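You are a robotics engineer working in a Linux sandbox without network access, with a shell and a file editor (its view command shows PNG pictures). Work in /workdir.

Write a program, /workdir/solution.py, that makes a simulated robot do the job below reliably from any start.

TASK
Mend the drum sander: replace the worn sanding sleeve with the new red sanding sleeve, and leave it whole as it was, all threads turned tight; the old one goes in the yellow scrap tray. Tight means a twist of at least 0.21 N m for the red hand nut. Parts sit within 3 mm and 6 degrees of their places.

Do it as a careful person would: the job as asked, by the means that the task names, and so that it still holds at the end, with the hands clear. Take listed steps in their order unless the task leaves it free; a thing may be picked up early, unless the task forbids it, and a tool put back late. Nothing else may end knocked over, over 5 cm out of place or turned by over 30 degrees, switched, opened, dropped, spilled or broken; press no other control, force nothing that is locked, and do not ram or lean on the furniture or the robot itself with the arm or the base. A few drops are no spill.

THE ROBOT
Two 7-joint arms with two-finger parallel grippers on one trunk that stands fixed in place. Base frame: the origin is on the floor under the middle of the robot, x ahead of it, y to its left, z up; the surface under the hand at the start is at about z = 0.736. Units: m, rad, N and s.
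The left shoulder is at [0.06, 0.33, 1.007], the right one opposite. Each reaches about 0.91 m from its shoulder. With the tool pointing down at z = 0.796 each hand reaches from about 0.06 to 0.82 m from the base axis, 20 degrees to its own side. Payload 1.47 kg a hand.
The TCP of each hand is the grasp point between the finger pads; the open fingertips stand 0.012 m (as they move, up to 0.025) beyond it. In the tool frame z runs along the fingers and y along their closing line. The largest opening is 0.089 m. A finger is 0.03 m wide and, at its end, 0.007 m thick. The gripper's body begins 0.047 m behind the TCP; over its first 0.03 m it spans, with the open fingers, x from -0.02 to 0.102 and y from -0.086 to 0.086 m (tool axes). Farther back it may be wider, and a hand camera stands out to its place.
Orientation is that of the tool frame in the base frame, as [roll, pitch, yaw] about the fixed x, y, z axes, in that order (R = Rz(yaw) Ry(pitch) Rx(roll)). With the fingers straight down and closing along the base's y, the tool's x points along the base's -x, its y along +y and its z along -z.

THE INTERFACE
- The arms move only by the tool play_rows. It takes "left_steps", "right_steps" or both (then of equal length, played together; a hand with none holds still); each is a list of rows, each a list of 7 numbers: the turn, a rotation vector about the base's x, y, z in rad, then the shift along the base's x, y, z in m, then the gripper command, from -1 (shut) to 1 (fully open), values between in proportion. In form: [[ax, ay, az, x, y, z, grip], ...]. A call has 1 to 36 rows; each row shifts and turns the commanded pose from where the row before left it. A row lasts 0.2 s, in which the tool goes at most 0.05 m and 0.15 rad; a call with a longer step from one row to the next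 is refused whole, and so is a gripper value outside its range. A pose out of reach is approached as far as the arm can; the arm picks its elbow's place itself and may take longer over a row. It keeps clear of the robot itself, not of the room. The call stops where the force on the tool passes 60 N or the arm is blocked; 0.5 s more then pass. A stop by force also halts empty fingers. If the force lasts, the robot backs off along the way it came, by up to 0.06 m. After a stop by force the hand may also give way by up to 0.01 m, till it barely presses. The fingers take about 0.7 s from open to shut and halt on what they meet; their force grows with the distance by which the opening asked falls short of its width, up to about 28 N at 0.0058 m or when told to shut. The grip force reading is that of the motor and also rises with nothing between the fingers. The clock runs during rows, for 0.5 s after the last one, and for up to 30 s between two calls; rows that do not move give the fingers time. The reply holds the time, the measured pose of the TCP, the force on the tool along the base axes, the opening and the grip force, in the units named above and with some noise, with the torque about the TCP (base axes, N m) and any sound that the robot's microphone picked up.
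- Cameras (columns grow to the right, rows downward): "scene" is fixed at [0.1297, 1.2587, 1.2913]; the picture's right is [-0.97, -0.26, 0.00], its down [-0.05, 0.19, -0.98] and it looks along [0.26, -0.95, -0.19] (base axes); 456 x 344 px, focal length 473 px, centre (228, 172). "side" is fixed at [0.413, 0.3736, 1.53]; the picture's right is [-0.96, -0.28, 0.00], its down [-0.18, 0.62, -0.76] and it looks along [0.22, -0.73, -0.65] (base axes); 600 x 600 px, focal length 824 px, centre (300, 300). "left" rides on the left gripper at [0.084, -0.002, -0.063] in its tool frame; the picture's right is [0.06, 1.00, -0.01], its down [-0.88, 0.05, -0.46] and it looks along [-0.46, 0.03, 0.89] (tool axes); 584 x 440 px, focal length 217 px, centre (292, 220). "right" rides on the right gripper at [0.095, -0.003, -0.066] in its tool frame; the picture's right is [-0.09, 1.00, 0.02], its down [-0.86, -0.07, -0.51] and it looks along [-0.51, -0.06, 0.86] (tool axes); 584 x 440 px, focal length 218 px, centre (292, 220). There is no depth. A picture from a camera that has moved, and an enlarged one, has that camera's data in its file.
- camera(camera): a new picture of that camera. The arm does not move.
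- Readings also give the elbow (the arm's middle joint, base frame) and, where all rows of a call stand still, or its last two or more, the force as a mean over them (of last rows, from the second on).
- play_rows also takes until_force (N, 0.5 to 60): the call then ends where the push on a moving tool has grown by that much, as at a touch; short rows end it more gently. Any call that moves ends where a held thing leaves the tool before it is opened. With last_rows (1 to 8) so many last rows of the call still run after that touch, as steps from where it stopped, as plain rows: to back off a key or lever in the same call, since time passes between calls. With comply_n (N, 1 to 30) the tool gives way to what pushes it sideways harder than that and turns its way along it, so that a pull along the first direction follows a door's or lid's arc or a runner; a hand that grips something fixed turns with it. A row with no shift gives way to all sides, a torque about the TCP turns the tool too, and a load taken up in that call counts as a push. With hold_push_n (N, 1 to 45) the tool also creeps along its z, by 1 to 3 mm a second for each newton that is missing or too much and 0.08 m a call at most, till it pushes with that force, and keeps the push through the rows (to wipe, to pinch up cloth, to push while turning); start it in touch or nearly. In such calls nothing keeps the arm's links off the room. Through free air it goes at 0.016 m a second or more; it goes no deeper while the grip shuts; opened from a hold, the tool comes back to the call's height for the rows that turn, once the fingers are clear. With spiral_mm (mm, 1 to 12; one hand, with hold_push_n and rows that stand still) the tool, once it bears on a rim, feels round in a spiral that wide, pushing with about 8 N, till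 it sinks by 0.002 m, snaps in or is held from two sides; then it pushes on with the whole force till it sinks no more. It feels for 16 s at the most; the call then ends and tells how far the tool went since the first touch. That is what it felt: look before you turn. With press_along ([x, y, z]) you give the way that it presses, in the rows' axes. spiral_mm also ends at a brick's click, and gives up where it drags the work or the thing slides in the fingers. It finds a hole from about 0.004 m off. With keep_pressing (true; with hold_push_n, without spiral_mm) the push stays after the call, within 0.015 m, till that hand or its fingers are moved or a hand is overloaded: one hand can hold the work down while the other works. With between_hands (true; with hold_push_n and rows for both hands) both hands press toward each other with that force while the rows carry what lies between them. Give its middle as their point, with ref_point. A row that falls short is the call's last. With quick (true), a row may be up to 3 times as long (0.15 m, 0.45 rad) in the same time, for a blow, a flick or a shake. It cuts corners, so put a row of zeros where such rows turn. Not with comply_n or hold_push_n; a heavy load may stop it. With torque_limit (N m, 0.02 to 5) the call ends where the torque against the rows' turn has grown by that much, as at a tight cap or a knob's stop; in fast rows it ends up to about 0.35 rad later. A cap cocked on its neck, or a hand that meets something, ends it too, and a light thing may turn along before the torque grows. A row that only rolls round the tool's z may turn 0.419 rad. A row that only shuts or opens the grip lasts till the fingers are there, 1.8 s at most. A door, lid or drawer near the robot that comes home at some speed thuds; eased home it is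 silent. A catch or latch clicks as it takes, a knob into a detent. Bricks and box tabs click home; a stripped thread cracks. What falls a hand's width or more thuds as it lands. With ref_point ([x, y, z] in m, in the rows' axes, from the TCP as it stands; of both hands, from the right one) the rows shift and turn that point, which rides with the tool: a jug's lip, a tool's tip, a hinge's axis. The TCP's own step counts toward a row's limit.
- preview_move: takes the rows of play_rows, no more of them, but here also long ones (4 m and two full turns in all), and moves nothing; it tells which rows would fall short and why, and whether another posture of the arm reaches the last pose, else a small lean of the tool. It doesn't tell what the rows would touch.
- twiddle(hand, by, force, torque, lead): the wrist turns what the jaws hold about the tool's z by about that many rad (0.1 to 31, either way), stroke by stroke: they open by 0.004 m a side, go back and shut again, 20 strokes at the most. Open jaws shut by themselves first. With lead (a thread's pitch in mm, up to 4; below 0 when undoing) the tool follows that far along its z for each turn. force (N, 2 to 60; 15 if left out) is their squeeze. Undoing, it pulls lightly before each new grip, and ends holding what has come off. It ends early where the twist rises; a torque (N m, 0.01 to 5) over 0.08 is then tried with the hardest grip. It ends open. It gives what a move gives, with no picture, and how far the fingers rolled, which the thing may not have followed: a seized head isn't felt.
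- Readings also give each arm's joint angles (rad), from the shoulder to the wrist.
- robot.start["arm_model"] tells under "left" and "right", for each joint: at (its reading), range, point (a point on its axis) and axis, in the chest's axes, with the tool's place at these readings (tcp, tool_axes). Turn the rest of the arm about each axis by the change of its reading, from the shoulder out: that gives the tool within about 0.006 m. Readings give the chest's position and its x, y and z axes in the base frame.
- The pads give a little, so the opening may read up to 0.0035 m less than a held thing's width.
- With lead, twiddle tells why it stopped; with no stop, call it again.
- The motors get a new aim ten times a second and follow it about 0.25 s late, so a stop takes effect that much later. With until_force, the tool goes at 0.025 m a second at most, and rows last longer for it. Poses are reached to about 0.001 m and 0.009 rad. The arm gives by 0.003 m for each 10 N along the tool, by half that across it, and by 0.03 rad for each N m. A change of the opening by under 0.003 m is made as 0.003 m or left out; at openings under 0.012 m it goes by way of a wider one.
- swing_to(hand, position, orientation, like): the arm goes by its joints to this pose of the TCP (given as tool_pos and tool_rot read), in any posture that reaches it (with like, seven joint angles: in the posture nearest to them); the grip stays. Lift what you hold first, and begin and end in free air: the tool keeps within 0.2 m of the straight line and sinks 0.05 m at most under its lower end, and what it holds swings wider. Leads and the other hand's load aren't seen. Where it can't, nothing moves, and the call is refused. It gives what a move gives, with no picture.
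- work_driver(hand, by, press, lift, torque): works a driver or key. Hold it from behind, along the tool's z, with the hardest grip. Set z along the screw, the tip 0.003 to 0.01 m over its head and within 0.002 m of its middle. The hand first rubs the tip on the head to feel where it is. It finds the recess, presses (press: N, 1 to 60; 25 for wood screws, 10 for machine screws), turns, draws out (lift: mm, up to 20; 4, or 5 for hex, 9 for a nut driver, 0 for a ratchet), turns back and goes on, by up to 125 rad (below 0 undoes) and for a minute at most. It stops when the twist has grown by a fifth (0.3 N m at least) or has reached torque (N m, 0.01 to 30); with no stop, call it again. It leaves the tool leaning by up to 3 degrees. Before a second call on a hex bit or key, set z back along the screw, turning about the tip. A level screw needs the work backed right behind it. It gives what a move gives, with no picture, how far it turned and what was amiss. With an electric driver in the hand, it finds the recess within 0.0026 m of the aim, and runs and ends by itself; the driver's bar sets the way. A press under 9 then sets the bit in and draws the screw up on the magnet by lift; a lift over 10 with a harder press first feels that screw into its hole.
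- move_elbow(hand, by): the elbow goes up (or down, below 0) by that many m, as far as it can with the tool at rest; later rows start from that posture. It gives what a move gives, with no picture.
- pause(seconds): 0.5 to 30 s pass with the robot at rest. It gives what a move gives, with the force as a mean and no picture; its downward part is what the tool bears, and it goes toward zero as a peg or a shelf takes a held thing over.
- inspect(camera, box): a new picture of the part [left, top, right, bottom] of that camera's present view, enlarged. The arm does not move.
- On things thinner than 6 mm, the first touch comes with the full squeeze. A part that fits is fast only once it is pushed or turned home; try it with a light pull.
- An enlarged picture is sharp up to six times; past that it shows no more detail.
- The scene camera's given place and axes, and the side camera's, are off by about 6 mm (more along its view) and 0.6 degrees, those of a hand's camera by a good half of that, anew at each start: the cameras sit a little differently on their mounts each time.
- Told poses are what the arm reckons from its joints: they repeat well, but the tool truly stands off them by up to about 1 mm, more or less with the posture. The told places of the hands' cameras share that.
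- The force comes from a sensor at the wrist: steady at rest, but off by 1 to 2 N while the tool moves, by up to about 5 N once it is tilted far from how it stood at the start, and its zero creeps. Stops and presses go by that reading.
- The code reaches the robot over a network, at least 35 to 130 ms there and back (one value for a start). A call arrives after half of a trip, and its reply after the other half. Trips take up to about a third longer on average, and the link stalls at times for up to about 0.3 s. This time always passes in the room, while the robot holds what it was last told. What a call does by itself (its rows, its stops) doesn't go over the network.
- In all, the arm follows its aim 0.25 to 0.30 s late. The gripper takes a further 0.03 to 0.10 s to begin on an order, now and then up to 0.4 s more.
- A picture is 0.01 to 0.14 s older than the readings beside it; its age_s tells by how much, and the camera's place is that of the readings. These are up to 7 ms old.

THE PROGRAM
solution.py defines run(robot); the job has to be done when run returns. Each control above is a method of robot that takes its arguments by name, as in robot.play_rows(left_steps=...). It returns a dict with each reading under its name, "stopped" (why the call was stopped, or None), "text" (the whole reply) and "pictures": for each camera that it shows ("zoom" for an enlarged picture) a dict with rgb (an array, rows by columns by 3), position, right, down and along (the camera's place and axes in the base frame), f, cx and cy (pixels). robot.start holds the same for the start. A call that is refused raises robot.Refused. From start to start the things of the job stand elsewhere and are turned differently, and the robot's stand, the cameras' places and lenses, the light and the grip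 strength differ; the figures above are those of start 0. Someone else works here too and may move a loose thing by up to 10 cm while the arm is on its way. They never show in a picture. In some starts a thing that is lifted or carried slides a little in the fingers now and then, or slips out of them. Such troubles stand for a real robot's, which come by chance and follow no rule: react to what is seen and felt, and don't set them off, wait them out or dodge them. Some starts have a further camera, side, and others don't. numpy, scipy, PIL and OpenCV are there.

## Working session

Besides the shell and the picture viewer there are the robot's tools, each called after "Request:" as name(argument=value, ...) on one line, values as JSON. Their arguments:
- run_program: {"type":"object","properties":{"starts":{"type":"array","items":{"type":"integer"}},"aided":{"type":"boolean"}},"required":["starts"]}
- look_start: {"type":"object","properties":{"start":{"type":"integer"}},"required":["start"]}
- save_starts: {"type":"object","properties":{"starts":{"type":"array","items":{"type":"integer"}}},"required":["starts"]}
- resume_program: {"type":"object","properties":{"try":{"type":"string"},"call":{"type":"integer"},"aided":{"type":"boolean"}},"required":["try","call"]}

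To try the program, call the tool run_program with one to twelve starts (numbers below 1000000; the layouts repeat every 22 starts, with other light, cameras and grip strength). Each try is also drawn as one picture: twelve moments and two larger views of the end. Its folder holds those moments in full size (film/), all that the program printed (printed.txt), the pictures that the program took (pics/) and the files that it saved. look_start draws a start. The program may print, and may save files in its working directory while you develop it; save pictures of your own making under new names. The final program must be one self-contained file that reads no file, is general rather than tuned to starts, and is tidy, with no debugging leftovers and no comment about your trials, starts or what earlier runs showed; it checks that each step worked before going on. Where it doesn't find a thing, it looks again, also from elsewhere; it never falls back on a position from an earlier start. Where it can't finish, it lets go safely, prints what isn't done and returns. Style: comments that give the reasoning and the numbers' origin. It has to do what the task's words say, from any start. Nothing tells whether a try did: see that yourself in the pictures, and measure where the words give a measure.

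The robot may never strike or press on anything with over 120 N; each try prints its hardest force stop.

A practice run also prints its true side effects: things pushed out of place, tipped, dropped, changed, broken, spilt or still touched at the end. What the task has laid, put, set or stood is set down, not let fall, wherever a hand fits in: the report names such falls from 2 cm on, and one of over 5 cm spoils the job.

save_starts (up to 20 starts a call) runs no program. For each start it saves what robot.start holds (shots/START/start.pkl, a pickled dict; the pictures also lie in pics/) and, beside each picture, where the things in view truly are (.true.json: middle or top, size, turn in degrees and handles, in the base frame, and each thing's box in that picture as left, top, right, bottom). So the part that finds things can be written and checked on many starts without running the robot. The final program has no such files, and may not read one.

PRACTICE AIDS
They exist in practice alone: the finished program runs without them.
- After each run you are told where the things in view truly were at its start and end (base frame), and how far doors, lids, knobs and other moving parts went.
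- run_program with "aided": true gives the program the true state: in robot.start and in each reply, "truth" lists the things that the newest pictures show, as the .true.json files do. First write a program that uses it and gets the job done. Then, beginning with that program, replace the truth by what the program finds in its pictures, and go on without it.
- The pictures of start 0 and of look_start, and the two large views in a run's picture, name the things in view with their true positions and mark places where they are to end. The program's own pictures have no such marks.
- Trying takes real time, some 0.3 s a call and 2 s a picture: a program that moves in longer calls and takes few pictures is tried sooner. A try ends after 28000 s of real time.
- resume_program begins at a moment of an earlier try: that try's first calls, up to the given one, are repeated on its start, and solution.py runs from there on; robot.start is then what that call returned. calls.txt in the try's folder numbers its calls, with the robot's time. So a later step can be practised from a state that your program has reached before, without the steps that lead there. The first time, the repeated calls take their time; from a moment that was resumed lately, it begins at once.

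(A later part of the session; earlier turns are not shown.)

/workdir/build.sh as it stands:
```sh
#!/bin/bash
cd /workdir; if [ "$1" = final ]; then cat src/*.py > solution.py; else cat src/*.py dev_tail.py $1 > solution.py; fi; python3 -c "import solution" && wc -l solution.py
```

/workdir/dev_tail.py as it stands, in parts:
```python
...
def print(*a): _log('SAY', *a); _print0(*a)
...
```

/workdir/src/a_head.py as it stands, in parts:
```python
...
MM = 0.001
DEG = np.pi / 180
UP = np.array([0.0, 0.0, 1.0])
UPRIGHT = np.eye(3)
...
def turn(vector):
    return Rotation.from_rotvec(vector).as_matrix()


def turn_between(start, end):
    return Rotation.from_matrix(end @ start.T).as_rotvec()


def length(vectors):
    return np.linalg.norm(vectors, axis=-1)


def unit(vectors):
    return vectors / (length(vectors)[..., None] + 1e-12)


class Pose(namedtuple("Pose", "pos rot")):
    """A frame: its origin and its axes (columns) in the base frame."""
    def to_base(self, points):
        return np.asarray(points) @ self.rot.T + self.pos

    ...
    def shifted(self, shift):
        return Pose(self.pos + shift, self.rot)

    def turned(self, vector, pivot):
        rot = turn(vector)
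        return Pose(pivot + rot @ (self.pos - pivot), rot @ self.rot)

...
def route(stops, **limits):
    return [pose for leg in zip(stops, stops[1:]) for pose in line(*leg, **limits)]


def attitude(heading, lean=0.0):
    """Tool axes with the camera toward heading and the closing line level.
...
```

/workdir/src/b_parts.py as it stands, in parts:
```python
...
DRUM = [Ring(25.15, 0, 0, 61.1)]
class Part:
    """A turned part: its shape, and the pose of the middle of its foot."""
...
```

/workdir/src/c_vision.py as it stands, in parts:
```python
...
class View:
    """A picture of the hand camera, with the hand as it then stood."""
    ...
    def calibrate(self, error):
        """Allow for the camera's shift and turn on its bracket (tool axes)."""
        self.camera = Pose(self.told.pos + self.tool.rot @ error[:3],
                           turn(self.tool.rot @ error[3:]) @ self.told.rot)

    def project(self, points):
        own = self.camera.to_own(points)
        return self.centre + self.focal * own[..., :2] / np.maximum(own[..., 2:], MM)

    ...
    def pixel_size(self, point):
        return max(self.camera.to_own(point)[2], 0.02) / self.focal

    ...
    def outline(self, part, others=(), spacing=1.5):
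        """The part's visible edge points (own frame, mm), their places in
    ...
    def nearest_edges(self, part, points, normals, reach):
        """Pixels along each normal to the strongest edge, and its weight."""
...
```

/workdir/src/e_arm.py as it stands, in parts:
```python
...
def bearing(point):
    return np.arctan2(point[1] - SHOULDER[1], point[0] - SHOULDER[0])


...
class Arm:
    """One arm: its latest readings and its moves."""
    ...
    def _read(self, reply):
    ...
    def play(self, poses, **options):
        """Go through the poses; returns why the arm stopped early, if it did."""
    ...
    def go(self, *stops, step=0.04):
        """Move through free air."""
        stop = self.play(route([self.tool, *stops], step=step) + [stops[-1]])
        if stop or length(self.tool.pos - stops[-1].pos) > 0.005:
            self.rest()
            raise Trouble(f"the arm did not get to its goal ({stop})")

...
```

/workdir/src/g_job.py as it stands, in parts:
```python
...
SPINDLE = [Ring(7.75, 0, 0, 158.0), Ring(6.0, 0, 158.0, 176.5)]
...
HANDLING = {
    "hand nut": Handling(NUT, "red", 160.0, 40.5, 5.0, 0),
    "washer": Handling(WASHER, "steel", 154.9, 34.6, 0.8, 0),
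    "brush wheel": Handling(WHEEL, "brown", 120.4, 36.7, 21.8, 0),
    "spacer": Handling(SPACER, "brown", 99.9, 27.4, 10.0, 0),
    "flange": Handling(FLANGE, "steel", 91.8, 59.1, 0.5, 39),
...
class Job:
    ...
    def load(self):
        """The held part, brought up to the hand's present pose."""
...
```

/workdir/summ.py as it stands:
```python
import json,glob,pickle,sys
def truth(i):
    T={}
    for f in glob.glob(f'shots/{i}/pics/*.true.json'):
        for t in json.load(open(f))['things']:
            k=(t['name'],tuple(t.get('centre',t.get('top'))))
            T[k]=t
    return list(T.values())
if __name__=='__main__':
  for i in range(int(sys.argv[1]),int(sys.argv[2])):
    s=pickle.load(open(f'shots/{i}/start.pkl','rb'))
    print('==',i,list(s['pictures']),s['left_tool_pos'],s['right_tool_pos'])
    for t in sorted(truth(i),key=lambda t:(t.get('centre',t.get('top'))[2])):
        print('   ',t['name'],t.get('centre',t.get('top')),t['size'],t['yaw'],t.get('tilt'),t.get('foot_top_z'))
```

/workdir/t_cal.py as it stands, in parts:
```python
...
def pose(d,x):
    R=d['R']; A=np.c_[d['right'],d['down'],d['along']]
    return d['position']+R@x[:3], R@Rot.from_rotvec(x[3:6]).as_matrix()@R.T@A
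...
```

```bash
cd /workdir && cat > lg.sh <<'E'
#!/bin/bash
# lg.sh run from to
sed -n "/#$2 /,/#$3 /p" runs/$1/log.txt | sed -E 's/ q \[.*ey-?[0-9.]+//; s/\(right hand\)//; s/; the commanded.*//; s/the force on the tool changed by as much as was asked/TOUCH/; s/ size.*//; s/[a-z_]+>([a-z_]+>[a-z_]+ )/\1/; s/  +/ /g' | cut -c1-${4:-170}
E
chmod +x lg.sh; ./lg.sh 011_start0 403 433; ./lg.sh 011_start0 44 58
```

```text
 #403 t880 screw_on>swing torque_li=0.08 hold_push=4 p [ 677.3 -186. 930.7] h-117 l1 F [-0.4 0.1 3.1] Mz 0.030 w39.1 g28
 #404 t881 regrip_nut>set_fingers p [ 677.4 -185.9 928.2] h-117 l1 F [0. 0.7 0. ] Mz 0.010 w56.8 g0
 #405 t888 screw_on>settle>go p [ 677.6 -186.2 931.2] h123 l0 F [0.1 0.7 0. ] Mz 0.010 w56.8 g0
 #406 t889 screw_on>settle>go p [ 676.6 -186.5 930.2] h123 l0 F [ 0.3 0.7 -0.1] Mz 0.010 w56.8 g0
 #407 t890 screw_on>grasp>set_fingers p [ 676.7 -186.4 930.2] h123 l0 F [0.4 0.8 0. ] Mz 0.000 w39.1 g28
 #408 t900 screw_on>swing torque_li=0.08 hold_push=4 p [ 676.7 -186.7 929.4] h-117 l0 F [-1.8 0.6 3.9] Mz 0.030 w39.1 g28
 #409 t902 regrip_nut>set_fingers p [ 676.7 -186.7 929.3] h-117 l0 F [ 0.1 0.8 -0.4] Mz 0.000 w57.1 g0
 #410 t909 screw_on>settle>go p [ 677. -186.9 926.4] h123 l0 F [0.2 0.7 0.2] Mz 0.010 w57.1 g0
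 #411 t910 screw_on>settle>go p [ 675.7 -186. 930.5] h123 l0 F [ 0.1 0.9 -0.3] Mz 0.010 w57.1 g0
 #412 t911 screw_on>settle>go p [ 677.2 -186.8 929.3] h123 l0 F [-0.1 0.9 0. ] Mz 0.010 w57.1 g0
 #413 t912 screw_on>settle>go p [ 675.7 -186.8 929.9] h123 l0 F [0.2 0.9 0.1] Mz 0.000 w57.1 g0
 #414 t913 screw_on>settle>go p [ 677. -186.5 930.2] h123 l0 F [ 0.2 0.7 -0.1] Mz 0.010 w57.1 g0
 #415 t915 screw_on>grasp>set_fingers p [ 676.8 -186.6 930.3] h123 l0 F [0.1 0.9 0.1] Mz 0.040 w39.1 g27
 #416 t922 screw_on>swing torque_li=0.08 hold_push=4 p [ 676.8 -186.5 929.4] h-117 l0 F [-0.7 -0.1 4.2] Mz 0.040 w39.1 g28
 #417 t924 regrip_nut>set_fingers p [ 676.8 -186.4 929.5] h-117 l0 F [0.2 0.8 0. ] Mz 0.010 w57.1 g0
 #418 t931 screw_on>settle>go p [ 677.4 -186.9 926. ] h123 l0 F [ 0.2 0.7 -0.1] Mz 0.010 w57.1 g0
 #419 t932 screw_on>settle>go p [ 676.4 -186.6 930.3] h123 l0 F [0.2 1.1 0.1] Mz 0.000 w57.1 g0
 #420 t933 screw_on>grasp>set_fingers p [ 676.7 -186.3 930.3] h123 l0 F [0.1 0.9 2.3] Mz 0.010 w39.1 g28
 #421 t943 screw_on>swing torque_li=0.08 hold_push=4 p [ 676.5 -186.9 929. ] h-117 l0 F [1.9 1.5 4.4] Mz 0.000 w39.1 g28
 #422 t944 regrip_nut>set_fingers p [ 676.5 -186.9 929.1] h-117 l0 F [ 0.4 0.8 -0.3] Mz 0.000 w57.1 g0
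 #423 t951 screw_on>settle>go p [ 676.1 -187.1 926.4] h123 l0 F [ 0.3 0.9 -0.1] Mz 0.000 w57.1 g0
 #424 t952 screw_on>settle>go p [ 676.3 -186.9 927.4] h123 l0 F [0.3 1. 0. ] Mz 0.000 w57.1 g0
 #425 t953 screw_on>settle>go p [ 676.2 -187. 928.5] h123 l0 F [0.2 0.9 0.1] Mz 0.010 w57.1 g0
 #426 t954 screw_on>settle>go p [ 677.4 -185.7 927.1] h124 l0 F [0.3 0.8 0. ] Mz 0.010 w57.1 g0
 #427 t956 screw_on>settle>go p [ 676.5 -187.1 927.4] h123 l0 F [0.3 1. 0. ] Mz 0.000 w57.1 g0
 #428 t957 screw_on>grasp>set_fingers p [ 677.1 -186.8 927.9] h123 l0 F [2.3 1.8 0.1] Mz -0.010 w39.1 g28
 #429 t967 screw_on>swing torque_li=0.08 hold_push=4 p [ 677. -186.2 926.8] h-117 l0 F [2.6 2. 5.2] Mz 0.040 w39.1 g28
 #430 t969 regrip_nut>set_fingers p [ 677. -186.2 926.9] h-117 l0 F [0.3 0.9 0.1] Mz 0.010 w57.1 g0
 #431 t976 screw_on>settle>go p [ 675.4 -186.8 923.4] h123 l0 F [ 0.3 0.9 -0.1] Mz 0.000 w57.1 g0
 #432 t977 screw_on>settle>go p [ 676.6 -186.7 926.1] h123 l0 F [0.2 0.7 0. ] Mz 0.010 w57.1 g0
 #433 t979 screw_on>grasp>set_fingers p [ 676.8 -186.6 926.5] h123 l0 F [0.3 0.8 0.1] Mz 0.020 w39.1 g28
```

```bash
cd /workdir && grep -h -o "the commanded pose now lies.*" runs/011_start0/log.txt | head -1; cat > x1.py <<'E'

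import json
def run(robot):
    arm=Arm(robot,'right'); left=Arm(robot,'left'); L=[]
    shift = np.array([0.28, 0.48, 1.2]) - left.tool.pos
    left.play([left.tool.shifted(shift * k) for k in np.linspace(0, 1, 24)])
    way = np.sign(arm.joints[6]) * UP
    arm.play([arm.tool.turned(0.14 * k * way, arm.tool.pos) for k in (1, 2)])
    arm.go(Pose(np.array([0.45, -0.24, 1.13]), attitude(0)))
    rng=np.random.default_rng(0); p=np.array([.5,-.1,1.0]); h=20; l=0
    for i in range(45):
        if i%3==0: p=np.array([rng.uniform(.45,.58),rng.uniform(-.3,.05),p[2]]); h=np.degrees(bearing(p))+rng.choice([-40,-20,-10,0,10])
        elif i%3==1: p=np.r_[p[:2],1.86-p[2] if i>1 else .87]
        else: l=rng.choice([0,39,49,49])
        q0=arm.joints; P=route([arm.tool,Pose(p,attitude(h*DEG,l*DEG))]); s=arm.play(P); L.append(dict(q0=q0,q1=arm.joints,P=[tuple(x) for x in P],e=arm.elbow,s=s,h=h-np.degrees(bearing(p)),l=l))
    _pk.dump(L,open('arm.pkl','wb'))
    g=Pose(np.array([.55,-.15,1.0]),attitude(15*DEG,49*DEG)); arm.go(g); out=[]
    for like in ([.35,-.1,0,1.9,0,0,0],[1.35,-.3,-1,1.9,0,0,0],[-.65,-.3,1,1.9,0,0,0],[.35,-.1,0,1.9,0,0,0]):
        t=robot.pause(seconds=.5)['time']; r=robot.swing_to(hand='right',position=g.pos.tolist(),orientation=Rotation.from_matrix(g.rot).as_euler('xyz').tolist(),like=like); arm._read(r)
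        _print0(round(r['time']-t,1),r['right_joint angles'],r['right_elbow'],(arm.tool.pos-g.pos)*1000)
    arm.go(Pose(g.pos,attitude(0)))
    for rows,k in (([[0,0,.4,0,0,.0001,1]]*5,{}),([[0,0,-.4,0,0,0,1]]*5,{}),([[0,0,.4,0.0003,0,.0001,1]]*5,{}),([[0,0,-.4,0.003,0,.0001,1]]*5,dict(quick=True))):
        t=robot.pause(seconds=.5)['time']
        try: r=robot.play_rows(right_steps=rows,**k); _print0(round(r['time']-t,1),r['right_tool_pos'],r['right_tool_rot'])
        except robot.Refused as e: _print0(str(e)[:150])
E
./build.sh x1.py
```

```text
the commanded pose now lies on the row's lin
1516 solution.py
```

Request:
run_program(starts=[0], aided=true)

```text
start 0: the program ran to its end; ended at 114 s after 66 calls; force stops 0; side effects: none; picture: runs/012_start0/film.png
truly, at the start (base frame, m): steel flange middle [0.677, -0.186, 0.762], turned -91.0 degrees; steel flange middle [0.677, -0.186, 0.829], turned -91.0 degrees; small brush wheel middle [0.677, -0.186, 0.87], turned -91.0 degrees; thick washer middle [0.677, -0.186, 0.889], turned -91.0 degrees; red sanding sleeve middle [0.508, -0.224, 0.766], turned -111.0 degrees; red hand nut middle [0.677, -0.186, 0.907], turned -129.0 degrees; worn sanding sleeve middle [0.677, -0.186, 0.795], turned -91.0 degrees; yellow scrap tray top [0.651, -0.459, 0.74], turned -93.0 degrees
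truly, at the end (base frame, m): steel flange middle [0.677, -0.186, 0.762], turned -91.0 degrees; steel flange middle [0.677, -0.186, 0.829], turned -91.0 degrees; small brush wheel middle [0.677, -0.186, 0.87], turned -91.0 degrees; thick washer middle [0.677, -0.186, 0.889], turned -91.0 degrees; red sanding sleeve middle [0.508, -0.224, 0.766], turned -111.0 degrees; red hand nut middle [0.677, -0.186, 0.907], turned -129.0 degrees; worn sanding sleeve middle [0.677, -0.186, 0.795], turned -91.0 degrees; yellow scrap tray top [0.651, -0.459, 0.74], turned -93.0 degrees; yellow scrap tray middle [0.651, -0.459, 0.751], turned -93.0 degrees; leaflet middle [0.902, -0.325, 0.867], turned -92.0 degrees
3.2 [-0.208, -0.216, 0.632, 2.576, 0.305, -0.105, -0.105] [0.045, -0.295, 1.302] [-0.5 -0.2 -0.9]
2.3 [0.159, -0.175, 0.054, 2.487, -0.997, -0.047, 0.969] [0.061, -0.3268, 1.305] [-0.1  0.4  0.4]
2.6 [-0.255, -0.215, 0.731, 2.546, 0.611, -0.096, -0.368] [0.0451, -0.29, 1.302] [0.3 0.2 0.1]
1.1 [-0.215, -0.215, 0.668, 2.562, 0.471, -0.103, -0.251] [0.0449, -0.2929, 1.3021] [-0.2  0.1 -0.1]
1.7 [0.5504, -0.1494, 1.0007] [3.137, 0.0, 2.002]
1.7 [0.5503, -0.1502, 1.0005] [3.136, 0.002, -0.006]
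1.6 [0.5524, -0.1499, 1.0015] [3.138, -0.002, 2.002]
1.7 [0.5669, -0.1502, 1.0014] [3.141, 0.004, -0.005]
```

```bash
cd /workdir && cat > t_kin.py <<'E'
import json,glob,pickle,time
exec(''.join(open(f).read() for f in sorted(glob.glob('src/[a]_*.py'))))
np.set_printoptions(precision=2,suppress=True,linewidth=200)
s=pickle.load(open('shots/0/start.pkl','rb')); M=s['arm_model']['right']; C=np.array(s['chest position'])
at=np.array(M['at']); P=np.array(M['point'])+C; A=unit(np.array(M['axis'])); T0=Pose(np.array(M['tcp'])+C,np.array(M['tool_axes']).T)
def fk(q):
    f=Pose(np.zeros(3),UPRIGHT); pts=[];ax=[]
    for p,a,d in zip(P,A,q-at):
        pts.append(f.to_base(p)); ax.append(f.rot@a); f=f.turned(ax[-1]*d,pts[-1])
    return Pose(f.to_base(T0.pos),f.rot@T0.rot),np.array(pts),np.array(ax)
def ik(q,g,W=np.ones(7),pull=0,rest=np.zeros(7),lam=1e-4,n=3):
    for _ in range(n):
        t,p,a=fk(q); J=np.r_[np.cross(a,t.pos-p).T,a.T]*W; e=np.r_[g.pos-t.pos,turn_between(t.rot,g.rot)]; d=pull*(rest-q)
        q=q+W*(d+J.T@np.linalg.solve(J@J.T+lam*np.eye(6),e-J@d))
    return q
if __name__=='__main__':
  t,p,a=fk(np.zeros(7)); print((p-[.06,-.33,1.007])*1000,a,(t.pos-[.06,-.33,1.007])*1000,t.rot)
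  L=pickle.load(open('runs/012_start0/arm.pkl','rb'))
  for d in L[:30]:
    q=d['q0']
    for g in d['P']: q=ik(q,Pose(*g))
    print(np.array(g[0]),round(d['h']),d['l'],d['q1'],'mimic',q[[0,2,4]],'elbow err',(fk(q)[1][3]-fk(d['q1'])[1][3])[1].round(3),d['s'] or '')
E
python3 t_kin.py
```

```text
[[  -0.2     0.1     0.1 ]
 [  -0.2     0.1     0.1 ]
 [  -0.23    0.03  293.09]
 [  52.28    0.09  293.05]
 [ -25.31    0.08  635.54]
 [ -25.31    0.08  635.54]
 [-101.31    0.09  732.51]] [[ 0.  0.  1.]
 [ 0.  1.  0.]
 [ 0. -0.  1.]
 [ 0.  1.  0.]
 [-0. -0.  1.]
 [ 0.  1.  0.]
 [-0. -0.  1.]] [-101.27    0.1   882.31] [[-1. -0. -0.]
 [ 0. -1. -0.]
 [-0. -0.  1.]]
[ 0.53 -0.21  1.  ] -20 0 [ 0.34  0.04 -0.09  1.89  0.    1.21  0.34] mimic [ 0.35 -0.1   0.  ] elbow err 0.0 
[ 0.53 -0.21  0.87] -20 0 [ 0.33  0.18 -0.07  2.11  0.02  0.85  0.34] mimic [ 0.34 -0.08  0.02] elbow err 0.0 
[ 0.53 -0.21  0.87] -20 0 [ 0.33  0.18 -0.07  2.11  0.03  0.85  0.33] mimic [ 0.33 -0.08  0.02] elbow err 0.001 
[ 0.45 -0.02  0.87] 0 0 [ 0.52  0.23  0.16  2.05 -0.05  0.87  0.04] mimic [ 0.53  0.15 -0.05] elbow err -0.0 
[ 0.45 -0.02  0.99] 0 0 [ 0.51  0.09  0.17  1.87 -0.01  1.18  0.01] mimic [ 0.51  0.17 -0.02] elbow err 0.001 
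[ 0.45 -0.02  0.99] 0 49 [ 0.69 -0.23  0.02  2.66  0.12 -0.15 -0.1 ] mimic [0.7  0.03 0.22] elbow err 0.0 
[ 0.53 -0.04  0.99] 0 49 [ 0.59 -0.07 -0.02  2.5   0.12 -0.14 -0.1 ] mimic [0.55 0.02 0.12] elbow err 0.001 
[ 0.53 -0.04  0.87] 0 49 [ 0.68  0.28 -0.15  2.54 -0.08 -0.54  0.09] mimic [ 0.71 -0.19 -0.1 ] elbow err 0.001 
[ 0.53 -0.04  0.87] 0 49 [ 0.68  0.28 -0.15  2.54 -0.08 -0.53  0.09] mimic [ 0.68 -0.16 -0.08] elbow err -0.0 
[ 0.57 -0.01  0.87] 0 49 [ 0.65  0.39 -0.13  2.35 -0.1  -0.45  0.11] mimic [ 0.65 -0.13 -0.11] elbow err -0.0 
[ 0.57 -0.01  0.99] 0 49 [ 0.42  0.08  0.1   2.32 -0.14 -0.12  0.12] mimic [ 0.47  0.05 -0.15] elbow err 0.001 
[ 0.57 -0.01  0.99] 0 0 [ 0.35  0.46  0.27  1.37 -0.12  1.32  0.07] mimic [ 0.28  0.36 -0.17] elbow err -0.006 
[ 0.56 -0.29  0.99] 0 0 [ 0.03  0.09  0.06  1.86 -0.01  1.18  0.01] mimic [ 0.02  0.06 -0.01] elbow err -0.0 
[ 0.56 -0.29  0.87] 0 0 [ 0.03  0.23  0.05  2.05 -0.02  0.87  0.01] mimic [ 0.03  0.06 -0.02] elbow err 0.0 
[ 0.56 -0.29  0.87] 0 49 [ 0.12  0.18 -0.04  2.71 -0.02 -0.59  0.02] mimic [ 0.16 -0.09 -0.03] elbow err 0.003 
[0.47 0.   0.87] -40 49 [ 0.93  0.51  0.2   2.07  1.63 -0.84 -0.78] mimic [0.95 0.18 1.63] elbow err 0.0 
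[0.47 0.   0.99] -40 49 [ 0.84  0.31  0.29  1.9   1.94 -0.92 -1.25] mimic [0.85 0.28 1.96] elbow err 0.001 
[0.47 0.   0.99] -40 49 [ 0.84  0.31  0.29  1.9   1.94 -0.92 -1.25] mimic [0.83 0.29 1.95] elbow err 0.0 
[ 0.49 -0.15  0.99] -10 49 [ 0.62 -0.19  0.12  2.45  1.85 -0.38 -1.49] mimic [0.63 0.11 1.83] elbow err -0.0 
[ 0.49 -0.15  0.87] -10 49 [ 0.59  0.12  0.03  2.79  0.52 -0.65 -0.15] mimic [0.57 0.04 0.5 ] elbow err -0.001 
[ 0.49 -0.15  0.87] -10 0 [ 1.59  0.33 -1.25  2.19  0.42  0.89 -0.14] mimic [0.32 0.11 3.07] elbow err -0.042 
[ 0.47 -0.07  0.87] -10 0 [ 1.65  0.38 -1.13  2.12  0.43  0.91 -0.14] mimic [ 1.64 -1.13  0.44] elbow err 0.001 
[ 0.47 -0.07  0.99] -10 0 [ 1.88  0.15 -1.36  1.93  0.16  1.18  0.05] mimic [ 1.88 -1.37  0.17] elbow err 0.001 
[ 0.47 -0.07  0.99] -10 49 [ 1.24 -0.37 -0.72  2.53 -1.53  0.27  1.44] mimic [ 1.07 -0.57 -1.5 ] elbow err 0.017 
[ 0.53 -0.17  0.99] -10 49 [ 1.14 -0.36 -0.85  2.49 -1.55  0.29  1.44] mimic [ 1.13 -0.84 -1.56] elbow err 0.001 
[ 0.53 -0.17  0.87] -10 49 [ 1.25  0.13 -0.93  2.35 -2.71  0.14  2.91] mimic [ 1.36 -1.02 -2.77] elbow err 0.009 
[ 0.53 -0.17  0.87] -10 49 [ 1.26  0.13 -0.93  2.35 -2.7   0.14  2.9 ] mimic [ 1.26 -0.93 -2.71] elbow err -0.0 
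[ 0.58 -0.06  0.87] 10 49 [-0.56  0.59  0.95  2.05 -2.42  0.09  1.83] mimic [ 0.61 -0.08 -3.96] elbow err 0.14 
[ 0.58 -0.06  0.99] 10 49 [ 0.15  0.2   0.12  1.91 -2.25 -0.35  2.01] mimic [ 0.22  0.04 -2.18] elbow err 0.003 
[ 0.58 -0.06  0.99] 10 49 [ 0.15  0.2   0.12  1.91 -2.26 -0.35  2.01] mimic [ 0.14  0.13 -2.24] elbow err -0.001 
```

```bash
cd /workdir
cat > rec.py <<'E'
import json,glob,pickle,time,sys
exec(''.join(open(f).read() for f in sorted(glob.glob('/workdir/src/*.py'))))
np.set_printoptions(precision=2,suppress=True,linewidth=200)
class Rec:
    def __init__(s,run): s.d=pickle.load(open(f'/workdir/runs/{run}/rec.pkl','rb')); s.fits=s.d['fits']; s.run=run; s.start=int(run.split('start')[1])
    def view(s,i):
        d=s.d['views'][i]; v=View({**d['pic'],'rgb':cv2.imdecode(d['pic']['rgb'],1)},Pose(*d['tool']),d['w']); v.calibrate(s.d['error']); v.white=s.d['white']; v.truth=d['truth']; return v
    def part(s,f):
        n=f['name']; return Part(n,DRUM if n=='drum' else SPINDLE if n=='spindle' else HANDLING[n].rings,HANDLING[n].colour if n in HANDLING else None,f['scale'],Pose(*f['pose']))
def runs(pat): return [Rec(f.split('/')[-2]) for f in sorted(glob.glob(f'/workdir/runs/{pat}/rec.pkl'))]
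def draw(v,parts=(),others=(),k=1,txt=''):
    im=cv2.resize(v.rgb[...,::-1],None,fx=k,fy=k,interpolation=cv2.INTER_AREA if k<1 else cv2.INTER_CUBIC); im=(255*(im/255)**.6).astype(np.uint8)
    for p in parts:
        for u in v.project(v.outline(p,others,2.5)[1]): cv2.circle(im,tuple(int(x*16) for x in (u+.5)*k-.5),12,(0,255,0),-1,cv2.LINE_AA,4)
    cv2.putText(im,txt,(3,12),0,.4,(0,255,255)); return im
def mont(ims,cols):
    ims=ims+[0*ims[0]]*(-len(ims)%cols); cv2.imwrite('/workdir/pics/mont.png',np.vstack([np.hstack(ims[i:i+cols]) for i in range(0,len(ims),cols)]))
if __name__=='__main__':  # rec.py cols scale run:view ...
    ims=[]
    for a in sys.argv[3:]:
        r,vs=a.split(':'); r=Rec(r)
        for i in vs.split(','):
            i=int(i)%len(r.d['views']); ims.append(draw(r.view(i),[r.part(f) for f in r.fits if i in f['views']],k=float(sys.argv[2]),txt=f"{r.run} v{i} {r.d['views'][i]['where'][-40:]}"))
    mont(ims,int(sys.argv[1]))
E
cat > t_dims.py <<'E'
from rec import *
from summ import truth
def true_scale(i):
    num=den=0
    for k in (i%22,i%22+22):
        if k>39: continue
        T={t['name']:t for t in sorted(truth(k),key=lambda t:t.get('centre',[0,0,0])[2]) if 'centre' in t}
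        if 'red sanding sleeve' not in T: continue
        tb=T['red sanding sleeve']['foot_top_z'][0]
        for n,d,top in (('thick washer',34.6,160),('small brush wheel',100,154.9),('steel flange',59.1,99.9),('worn sanding sleeve',55.9,90.8)):
            if n in T: num+=T[n]['size'][0]*1000*d+.3*(T[n]['foot_top_z'][1]-tb)*1000*top; den+=d*d+.3*top*top
    return num/den
if __name__=='__main__':
  R=runs(sys.argv[1]); print([(r.start,round(true_scale(r.start),3)) for r in R])
  for name in sys.argv[2:]:
    obs=[]
    for r in R:
        s=true_scale(r.start); bias=np.median([r.part(f).middle-f['truth']['centre'] for f in r.fits if f['truth'] and 'confirm' in f['where']],0)*[1,1,0]
        for f in r.fits:
            if f['name']==name and f['truth'] and 'survey' not in f['where'] and f['truth']['tilt']<1 and f['m']>.45:
                p=r.part(f); rot=turn(np.cross(p.axis,UP))@p.pose.rot; p=p.at(None,s); p.pose=Pose(f['truth']['centre']+bias-UP*p.height/2,rot)
                obs.append((p,[r.view(i) for i in f['views']]))
    rings=obs[0][0].rings; nr=min(len(rings),3)
    def feats(own):
        C=np.array([(k,sd,rg.x,rg.y,rad,rg.foot,rg.top) for k,rg in enumerate(rings) if rg.sharp for sd,rad in enumerate((rg.radius,rg.bore)) if rad])
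        d=abs(length(own[:,None,:2]-C[:,2:4])-C[:,4])+np.maximum(0,np.maximum(C[:,5]-own[:,2:],own[:,2:]-C[:,6])); c=C[d.argmin(1)]
        k=np.minimum(c[:,0],2).astype(int); face=np.where(abs(own[:,2]-c[:,6])<.7,2,np.where(abs(own[:,2]-c[:,5])<.7,0,1))
        return k*6+c[:,1].astype(int)*3+face,np.c_[unit(own[:,:2]-c[:,2:4]),0*k],np.c_[unit(c[:,2:4]),0*k]
    n=37; x=np.zeros(n+4*len(obs))
    def pts(x,j,own,F):
        p=obs[j][0]; y=x[n+4*j:n+4*j+4]; g,rad,cen=F
        return p.pose.turned(UP*y[3]*DEG,p.middle).shifted(y[:3]*MM).to_base((own+rad*x[g,None]+UP*x[18+g,None]+cen*x[36])*p.mm)
    for reach in (1.8,1.2,.9,.7):
        D=[]
        for j,(p,V) in enumerate(obs):
            for v in V:
                own,_,nm=v.outline(p); F=feats(own); P=pts(x,j,own,F); off,w=v.nearest_edges(p,P,nm,reach*MM); D.append((j,v,own,F,v.project(P)@[1,1j]+off*nm,nm,np.sqrt(w)*v.pixel_size(p.middle)/MM))
        def res(x): return np.concatenate([((v.project(pts(x,j,own,F))@[1,1j]-t)*np.conj(nm)).real*w/(.25*reach) for j,v,own,F,t,nm,w in D])
        pri=np.r_[[2]*36,1,[6,6,4,.1]*len(obs)]
        for it in range(2):
            r0=res(x); J=np.array([(res(x+.01*e)-r0)/.01 for e in np.eye(len(x))]); w=1/(1+r0**2); x=x-np.linalg.solve((J*w)@J.T+np.diag(pri**2),J@(w*r0)+pri**2*x)
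    g=np.concatenate([d[3][0] for d in D]); W=np.concatenate([(d[6]*MM/d[1].pixel_size(obs[d[0]][0].middle))**2 for d in D]); print(name,len(obs),'lobe',x[36].round(2),'pose',x[n:].reshape(-1,4).mean(0),x[n:].reshape(-1,4).std(0))
    for k in np.unique(g): print('   ring',k//6,['out','bore'][k%6//3],['foot','side','top'][k%3],'n',(g==k).sum(),'w%.2f dr %.2f dz %.2f'%(W[g==k].mean(),x[k],x[18+k]))
E
time python3 t_dims.py '011_*' 'hand nut' washer 'brush wheel' spacer flange 'new sleeve'; python3 rec.py 3 1 011_start0:54,50,46,42,17,38
```

```text
[(0, 0.972), (1, 0.981), (13, 0.958), (8, 0.934)]
hand nut 15 lobe -0.29 pose [ 0.16 -0.08  0.01 -0.04] [0.35 0.29 0.84 0.26]
   ring 1 out foot n 216 w0.72 dr -0.39 dz 0.10
   ring 1 out side n 14 w0.87 dr 0.10 dz 0.00
   ring 1 out top n 705 w0.77 dr -0.18 dz -0.68
   ring 1 bore foot n 48 w0.72 dr 0.42 dz 0.50
   ring 1 bore top n 575 w0.95 dr 0.23 dz -0.37
   ring 2 out foot n 748 w0.88 dr 0.20 dz 0.75
   ring 2 out side n 1044 w0.90 dr 0.20 dz 0.14
   ring 2 out top n 1930 w0.83 dr -0.14 dz -0.62
washer 12 lobe 0.0 pose [ 0.07  0.1  -0.02  2.74] [0.47 0.3  0.63 7.98]
   ring 0 out foot n 417 w0.82 dr -0.19 dz -0.43
   ring 0 out side n 46 w0.85 dr -0.31 dz -0.01
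   ring 0 out top n 874 w0.89 dr -0.20 dz -0.35
   ring 0 bore foot n 195 w0.78 dr 0.24 dz -0.36
   ring 0 bore top n 420 w0.81 dr 0.12 dz -0.25
brush wheel 19 lobe 0.0 pose [ 0.12 -0.09 -0.01  2.04] [0.3  0.37 0.62 8.7 ]
   ring 0 out side n 470 w0.72 dr -0.02 dz 0.01
   ring 0 out top n 2083 w0.63 dr -0.18 dz 0.10
   ring 0 bore foot n 504 w0.25 dr -0.03 dz 0.15
   ring 0 bore top n 945 w0.57 dr 0.06 dz 0.25
   ring 1 out top n 2375 w0.74 dr 0.08 dz -1.48
   ring 1 bore foot n 11 w0.46 dr -0.18 dz -0.07
spacer 16 lobe 0.0 pose [-0.06  0.09  0.01  2.77] [0.28 0.27 0.35 4.29]
   ring 0 out foot n 464 w0.89 dr -0.00 dz 0.47
   ring 0 out side n 380 w0.89 dr -0.02 dz 0.02
   ring 0 out top n 895 w0.87 dr -0.06 dz -0.20
   ring 0 bore foot n 82 w0.72 dr 0.14 dz 0.19
   ring 0 bore top n 560 w0.85 dr 0.11 dz 0.13
flange 14 lobe 0.0 pose [ 0.1  -0.08 -0.03  6.65] [0.36 0.18 0.17 7.65]
   ring 0 out foot n 277 w0.92 dr -0.14 dz 0.89
   ring 0 out top n 1688 w0.90 dr -0.18 dz -0.77
   ring 0 bore foot n 303 w0.68 dr 0.29 dz -1.01
   ring 0 bore top n 490 w0.88 dr 0.09 dz -0.58
new sleeve 10 lobe 0.0 pose [-0.02  0.09 -0.01  2.72] [0.27 0.39 0.08 7.69]
   ring 0 out top n 1147 w0.91 dr 0.24 dz -0.62
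   ring 0 bore foot n 1080 w0.79 dr -0.05 dz 0.51
   ring 0 bore top n 1080 w0.95 dr -0.07 dz -0.18
real	0m6.970s
user	0m10.507s
sys	0m0.255s
```

View /workdir/pics/mont.png

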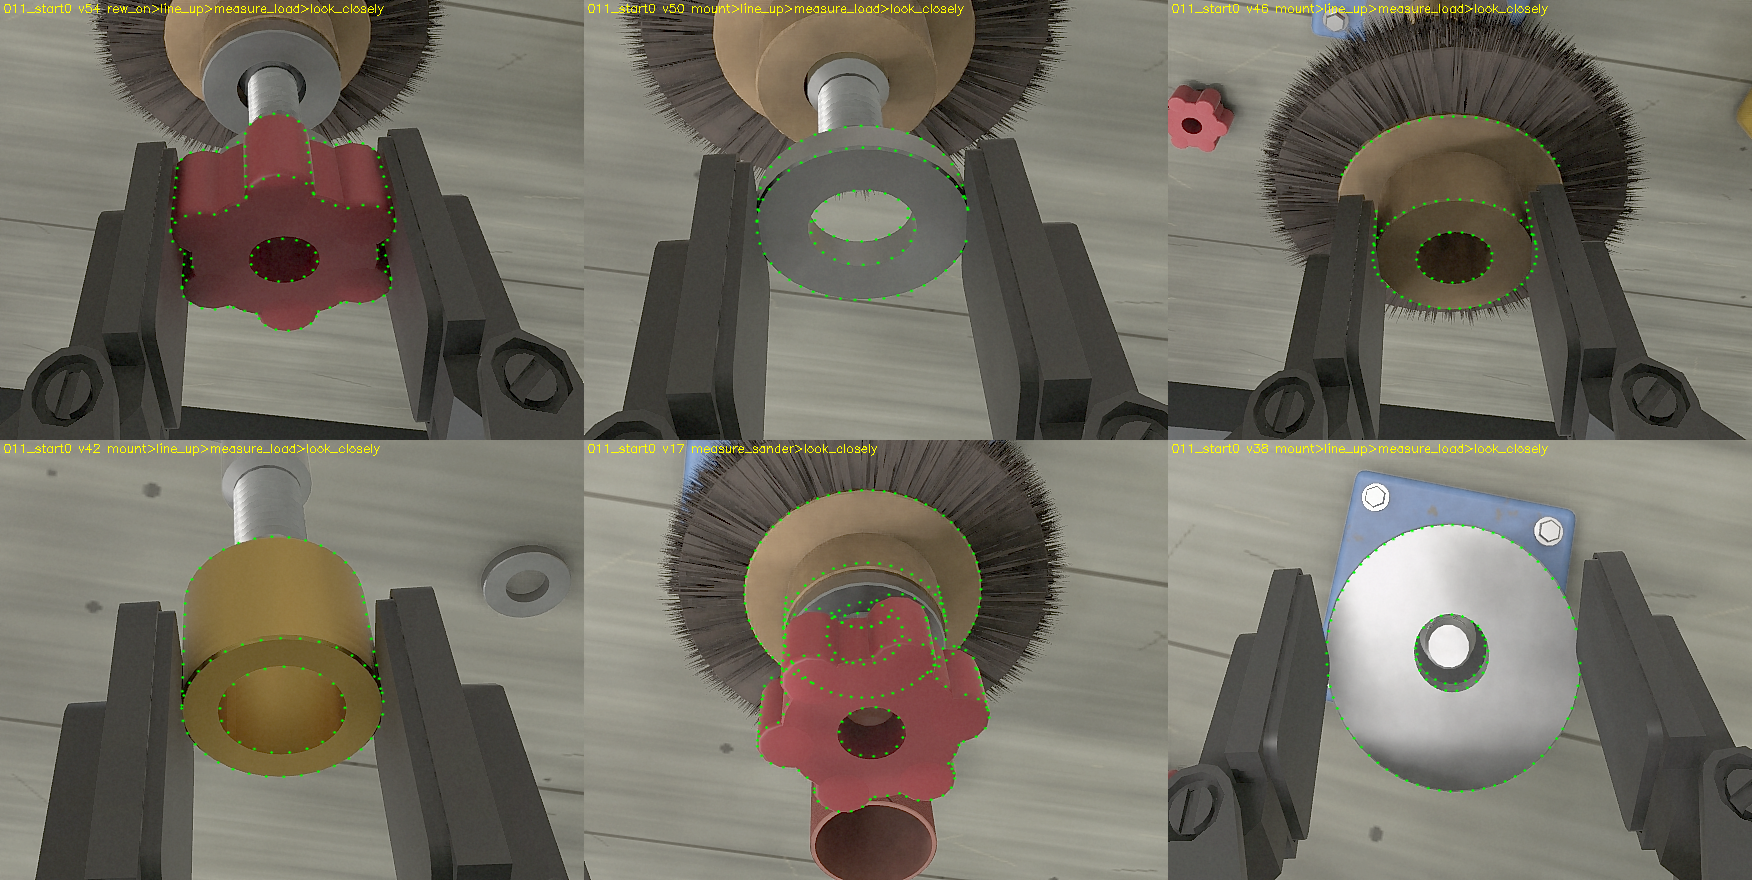

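```bash
cd /workdir && for s in 0 13; do ./lg.sh 011_start$s 100 396 125 | grep -A1 "come_down_on\|touch_height" | grep -v "^--" | grep -B1 -A5 "touch_height" | sed 's/come_down_on>//; s/ Mz [-0-9.]*//' | head -22; done; ./lg.sh 011_start0 200 396 125 | grep "mount>feel\|mount>bear" | sed 's/ Mz [-0-9.]*//' | head -12
```

```text
 #132 t290 feel until_for=4.0 p [ 677.5 -186.9 916.3] h13 l0 F [-0.5 0.2 0.9] w22.1 g0 stopped in row 
 #133 t292 take>touch_height>bear_down hold_push=3 p [ 677.3 -186.9 916.2] h13 l0 F [-0.2 0.5 3.5] w22.1 g0
 #134 t293 go p [ 677.1 -187. 918.6] h13 l0 F [0. 0.4 0.3] w22.1 g0
 #135 t294 set_fingers p [ 677.1 -187. 918.6] h13 l0 F [-0.1 0.3 0.2] w46.9 g0
 #136 t296 feel until_for=4.0 p [ 676.7 -187. 911.4] h13 l0 F [0. 0.5 0.1] w46.9 g0
 #137 t297 grasp>set_fingers p [ 676.7 -187. 911.5] h13 l0 F [0. 0.3 0. ] w32.3 g27
 #153 t332 feel until_for=4.0 p [ 677. -186.8 897.4] h13 l0 F [0. 0.4 0.3] w49.6 g0
--
 #265 t603 feel until_for=4.0 p [427.7 -11.6 759.7] h41 l39 F [-0.4 -0.1 1.4] w70.4 g0 stopped in row 
 #266 t605 take>touch_height>bear_down hold_push=3 p [428.1 -11.3 759.6] h41 l39 F [-0.4 0. 3. ] w70.4 g1
 #267 t606 take>come_down_on p [428.3 -11.6 761.4] h41 l39 F [-0.2 0.4 0.3] w70.4 g0
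 #268 t607 take>come_down_on p [428. -11.6 762.3] h41 l39 F [-0.4 0.4 0. ] w70.4 g0
 #269 t608 take>come_down_on p [428. -11.6 762.3] h41 l39 F [-0.4 0.5 0.1] w70.4 g0
 #270 t608 take>come_down_on p [427.9 -11.7 763.3] h41 l39 F [-0.1 0.6 0.1] w70.4 g0
 #271 t610 grasp>set_fingers p [427.9 -11.8 763.4] h41 l39 F [-0.4 0.3 0. ] w55.1 g28
--
 #361 t806 feel until_for=4.0 p [ 541.8 -321.7 759.4] h1 l0 F [-0.5 0.1 1.5] w46.2 g0 stopped in row 3
 #362 t808 take>touch_height>bear_down hold_push=3 p [ 541.8 -321.6 759.3] h1 l0 F [-1.8 0.4 4.9] w46.2 g0
 #363 t808 take>come_down_on p [ 541.7 -321.7 759.4] h1 l0 F [0. 0.2 0.9] w46.2 g0
 #364 t809 take>come_down_on p [ 541.6 -322.1 761.3] h1 l0 F [ 0. 0.7 -0.1] w45.9 g0
 #365 t811 grasp>set_fingers p [ 541.7 -322.1 761.3] h1 l0 F [-0.1 0.8 0.1] w32.3 g28
 #389 t851 feel until_for=4.0 p [552.3 -59.8 764.3] h29 l0 F [0.2 0.6 0.1] w56.8 g0
 #136 t297 feel until_for=4.0 p [ 675.8 -189.3 910.9] h12 l1 F [-0.2 -0.5 1.3] w21.6 g0 stopped in row 
 #137 t298 take>touch_height>bear_down hold_push=3 p [ 676. -189.2 910.9] h12 l0 F [-0.8 -0.6 3.5] w21.6 g0
 #138 t299 go p [ 675.9 -189.2 912.9] h12 l0 F [ 0.1 -0.5 0.5] w21.6 g0
 #139 t301 set_fingers p [ 675.8 -189.2 912.9] h12 l0 F [ 0. -0.3 0.6] w46.7 g0
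 #140 t302 feel until_for=4.0 p [ 675.7 -189.1 906.8] h12 l0 F [ 0.3 -0.3 0.7] w46.7 g0
 #141 t303 take>come_down_on p [ 675.2 -189.2 905.6] h12 l0 F [ 0.2 -0.4 0.6] w46.7 g0
 #142 t304 take>come_down_on p [ 675.7 -189.3 906.9] h12 l0 F [ 0.1 -0.2 0.6] w46.7 g0
--
 #276 t594 feel until_for=4.0 p [388.9 99.9 755.6] h52 l39 F [ 0.9 -1.1 1.2] w70.4 g0 stopped in row 2 
 #277 t596 take>touch_height>bear_down hold_push=3 p [388.9 99.9 755.5] h52 l39 F [ 0.8 -0.8 3. ] w70.4 g0
 #278 t597 take>come_down_on p [389. 99.5 757.5] h52 l39 F [ 1. -0.7 0.5] w70.4 g0
 #279 t598 take>come_down_on p [388.9 99.5 758.1] h52 l39 F [ 1.1 -0.9 0.3] w70.4 g0
 #280 t598 take>come_down_on p [388.7 99.2 759. ] h52 l39 F [ 1.2 -0.9 0.4] w70.4 g0
 #281 t599 take>come_down_on p [388.7 99.5 758.2] h52 l39 F [ 1.3 -0.9 0.4] w70.4 g0
 #282 t601 grasp>set_fingers p [389. 99.5 758.4] h52 l39 F [ 1.3 -0.9 0.5] w55.7 g28
```

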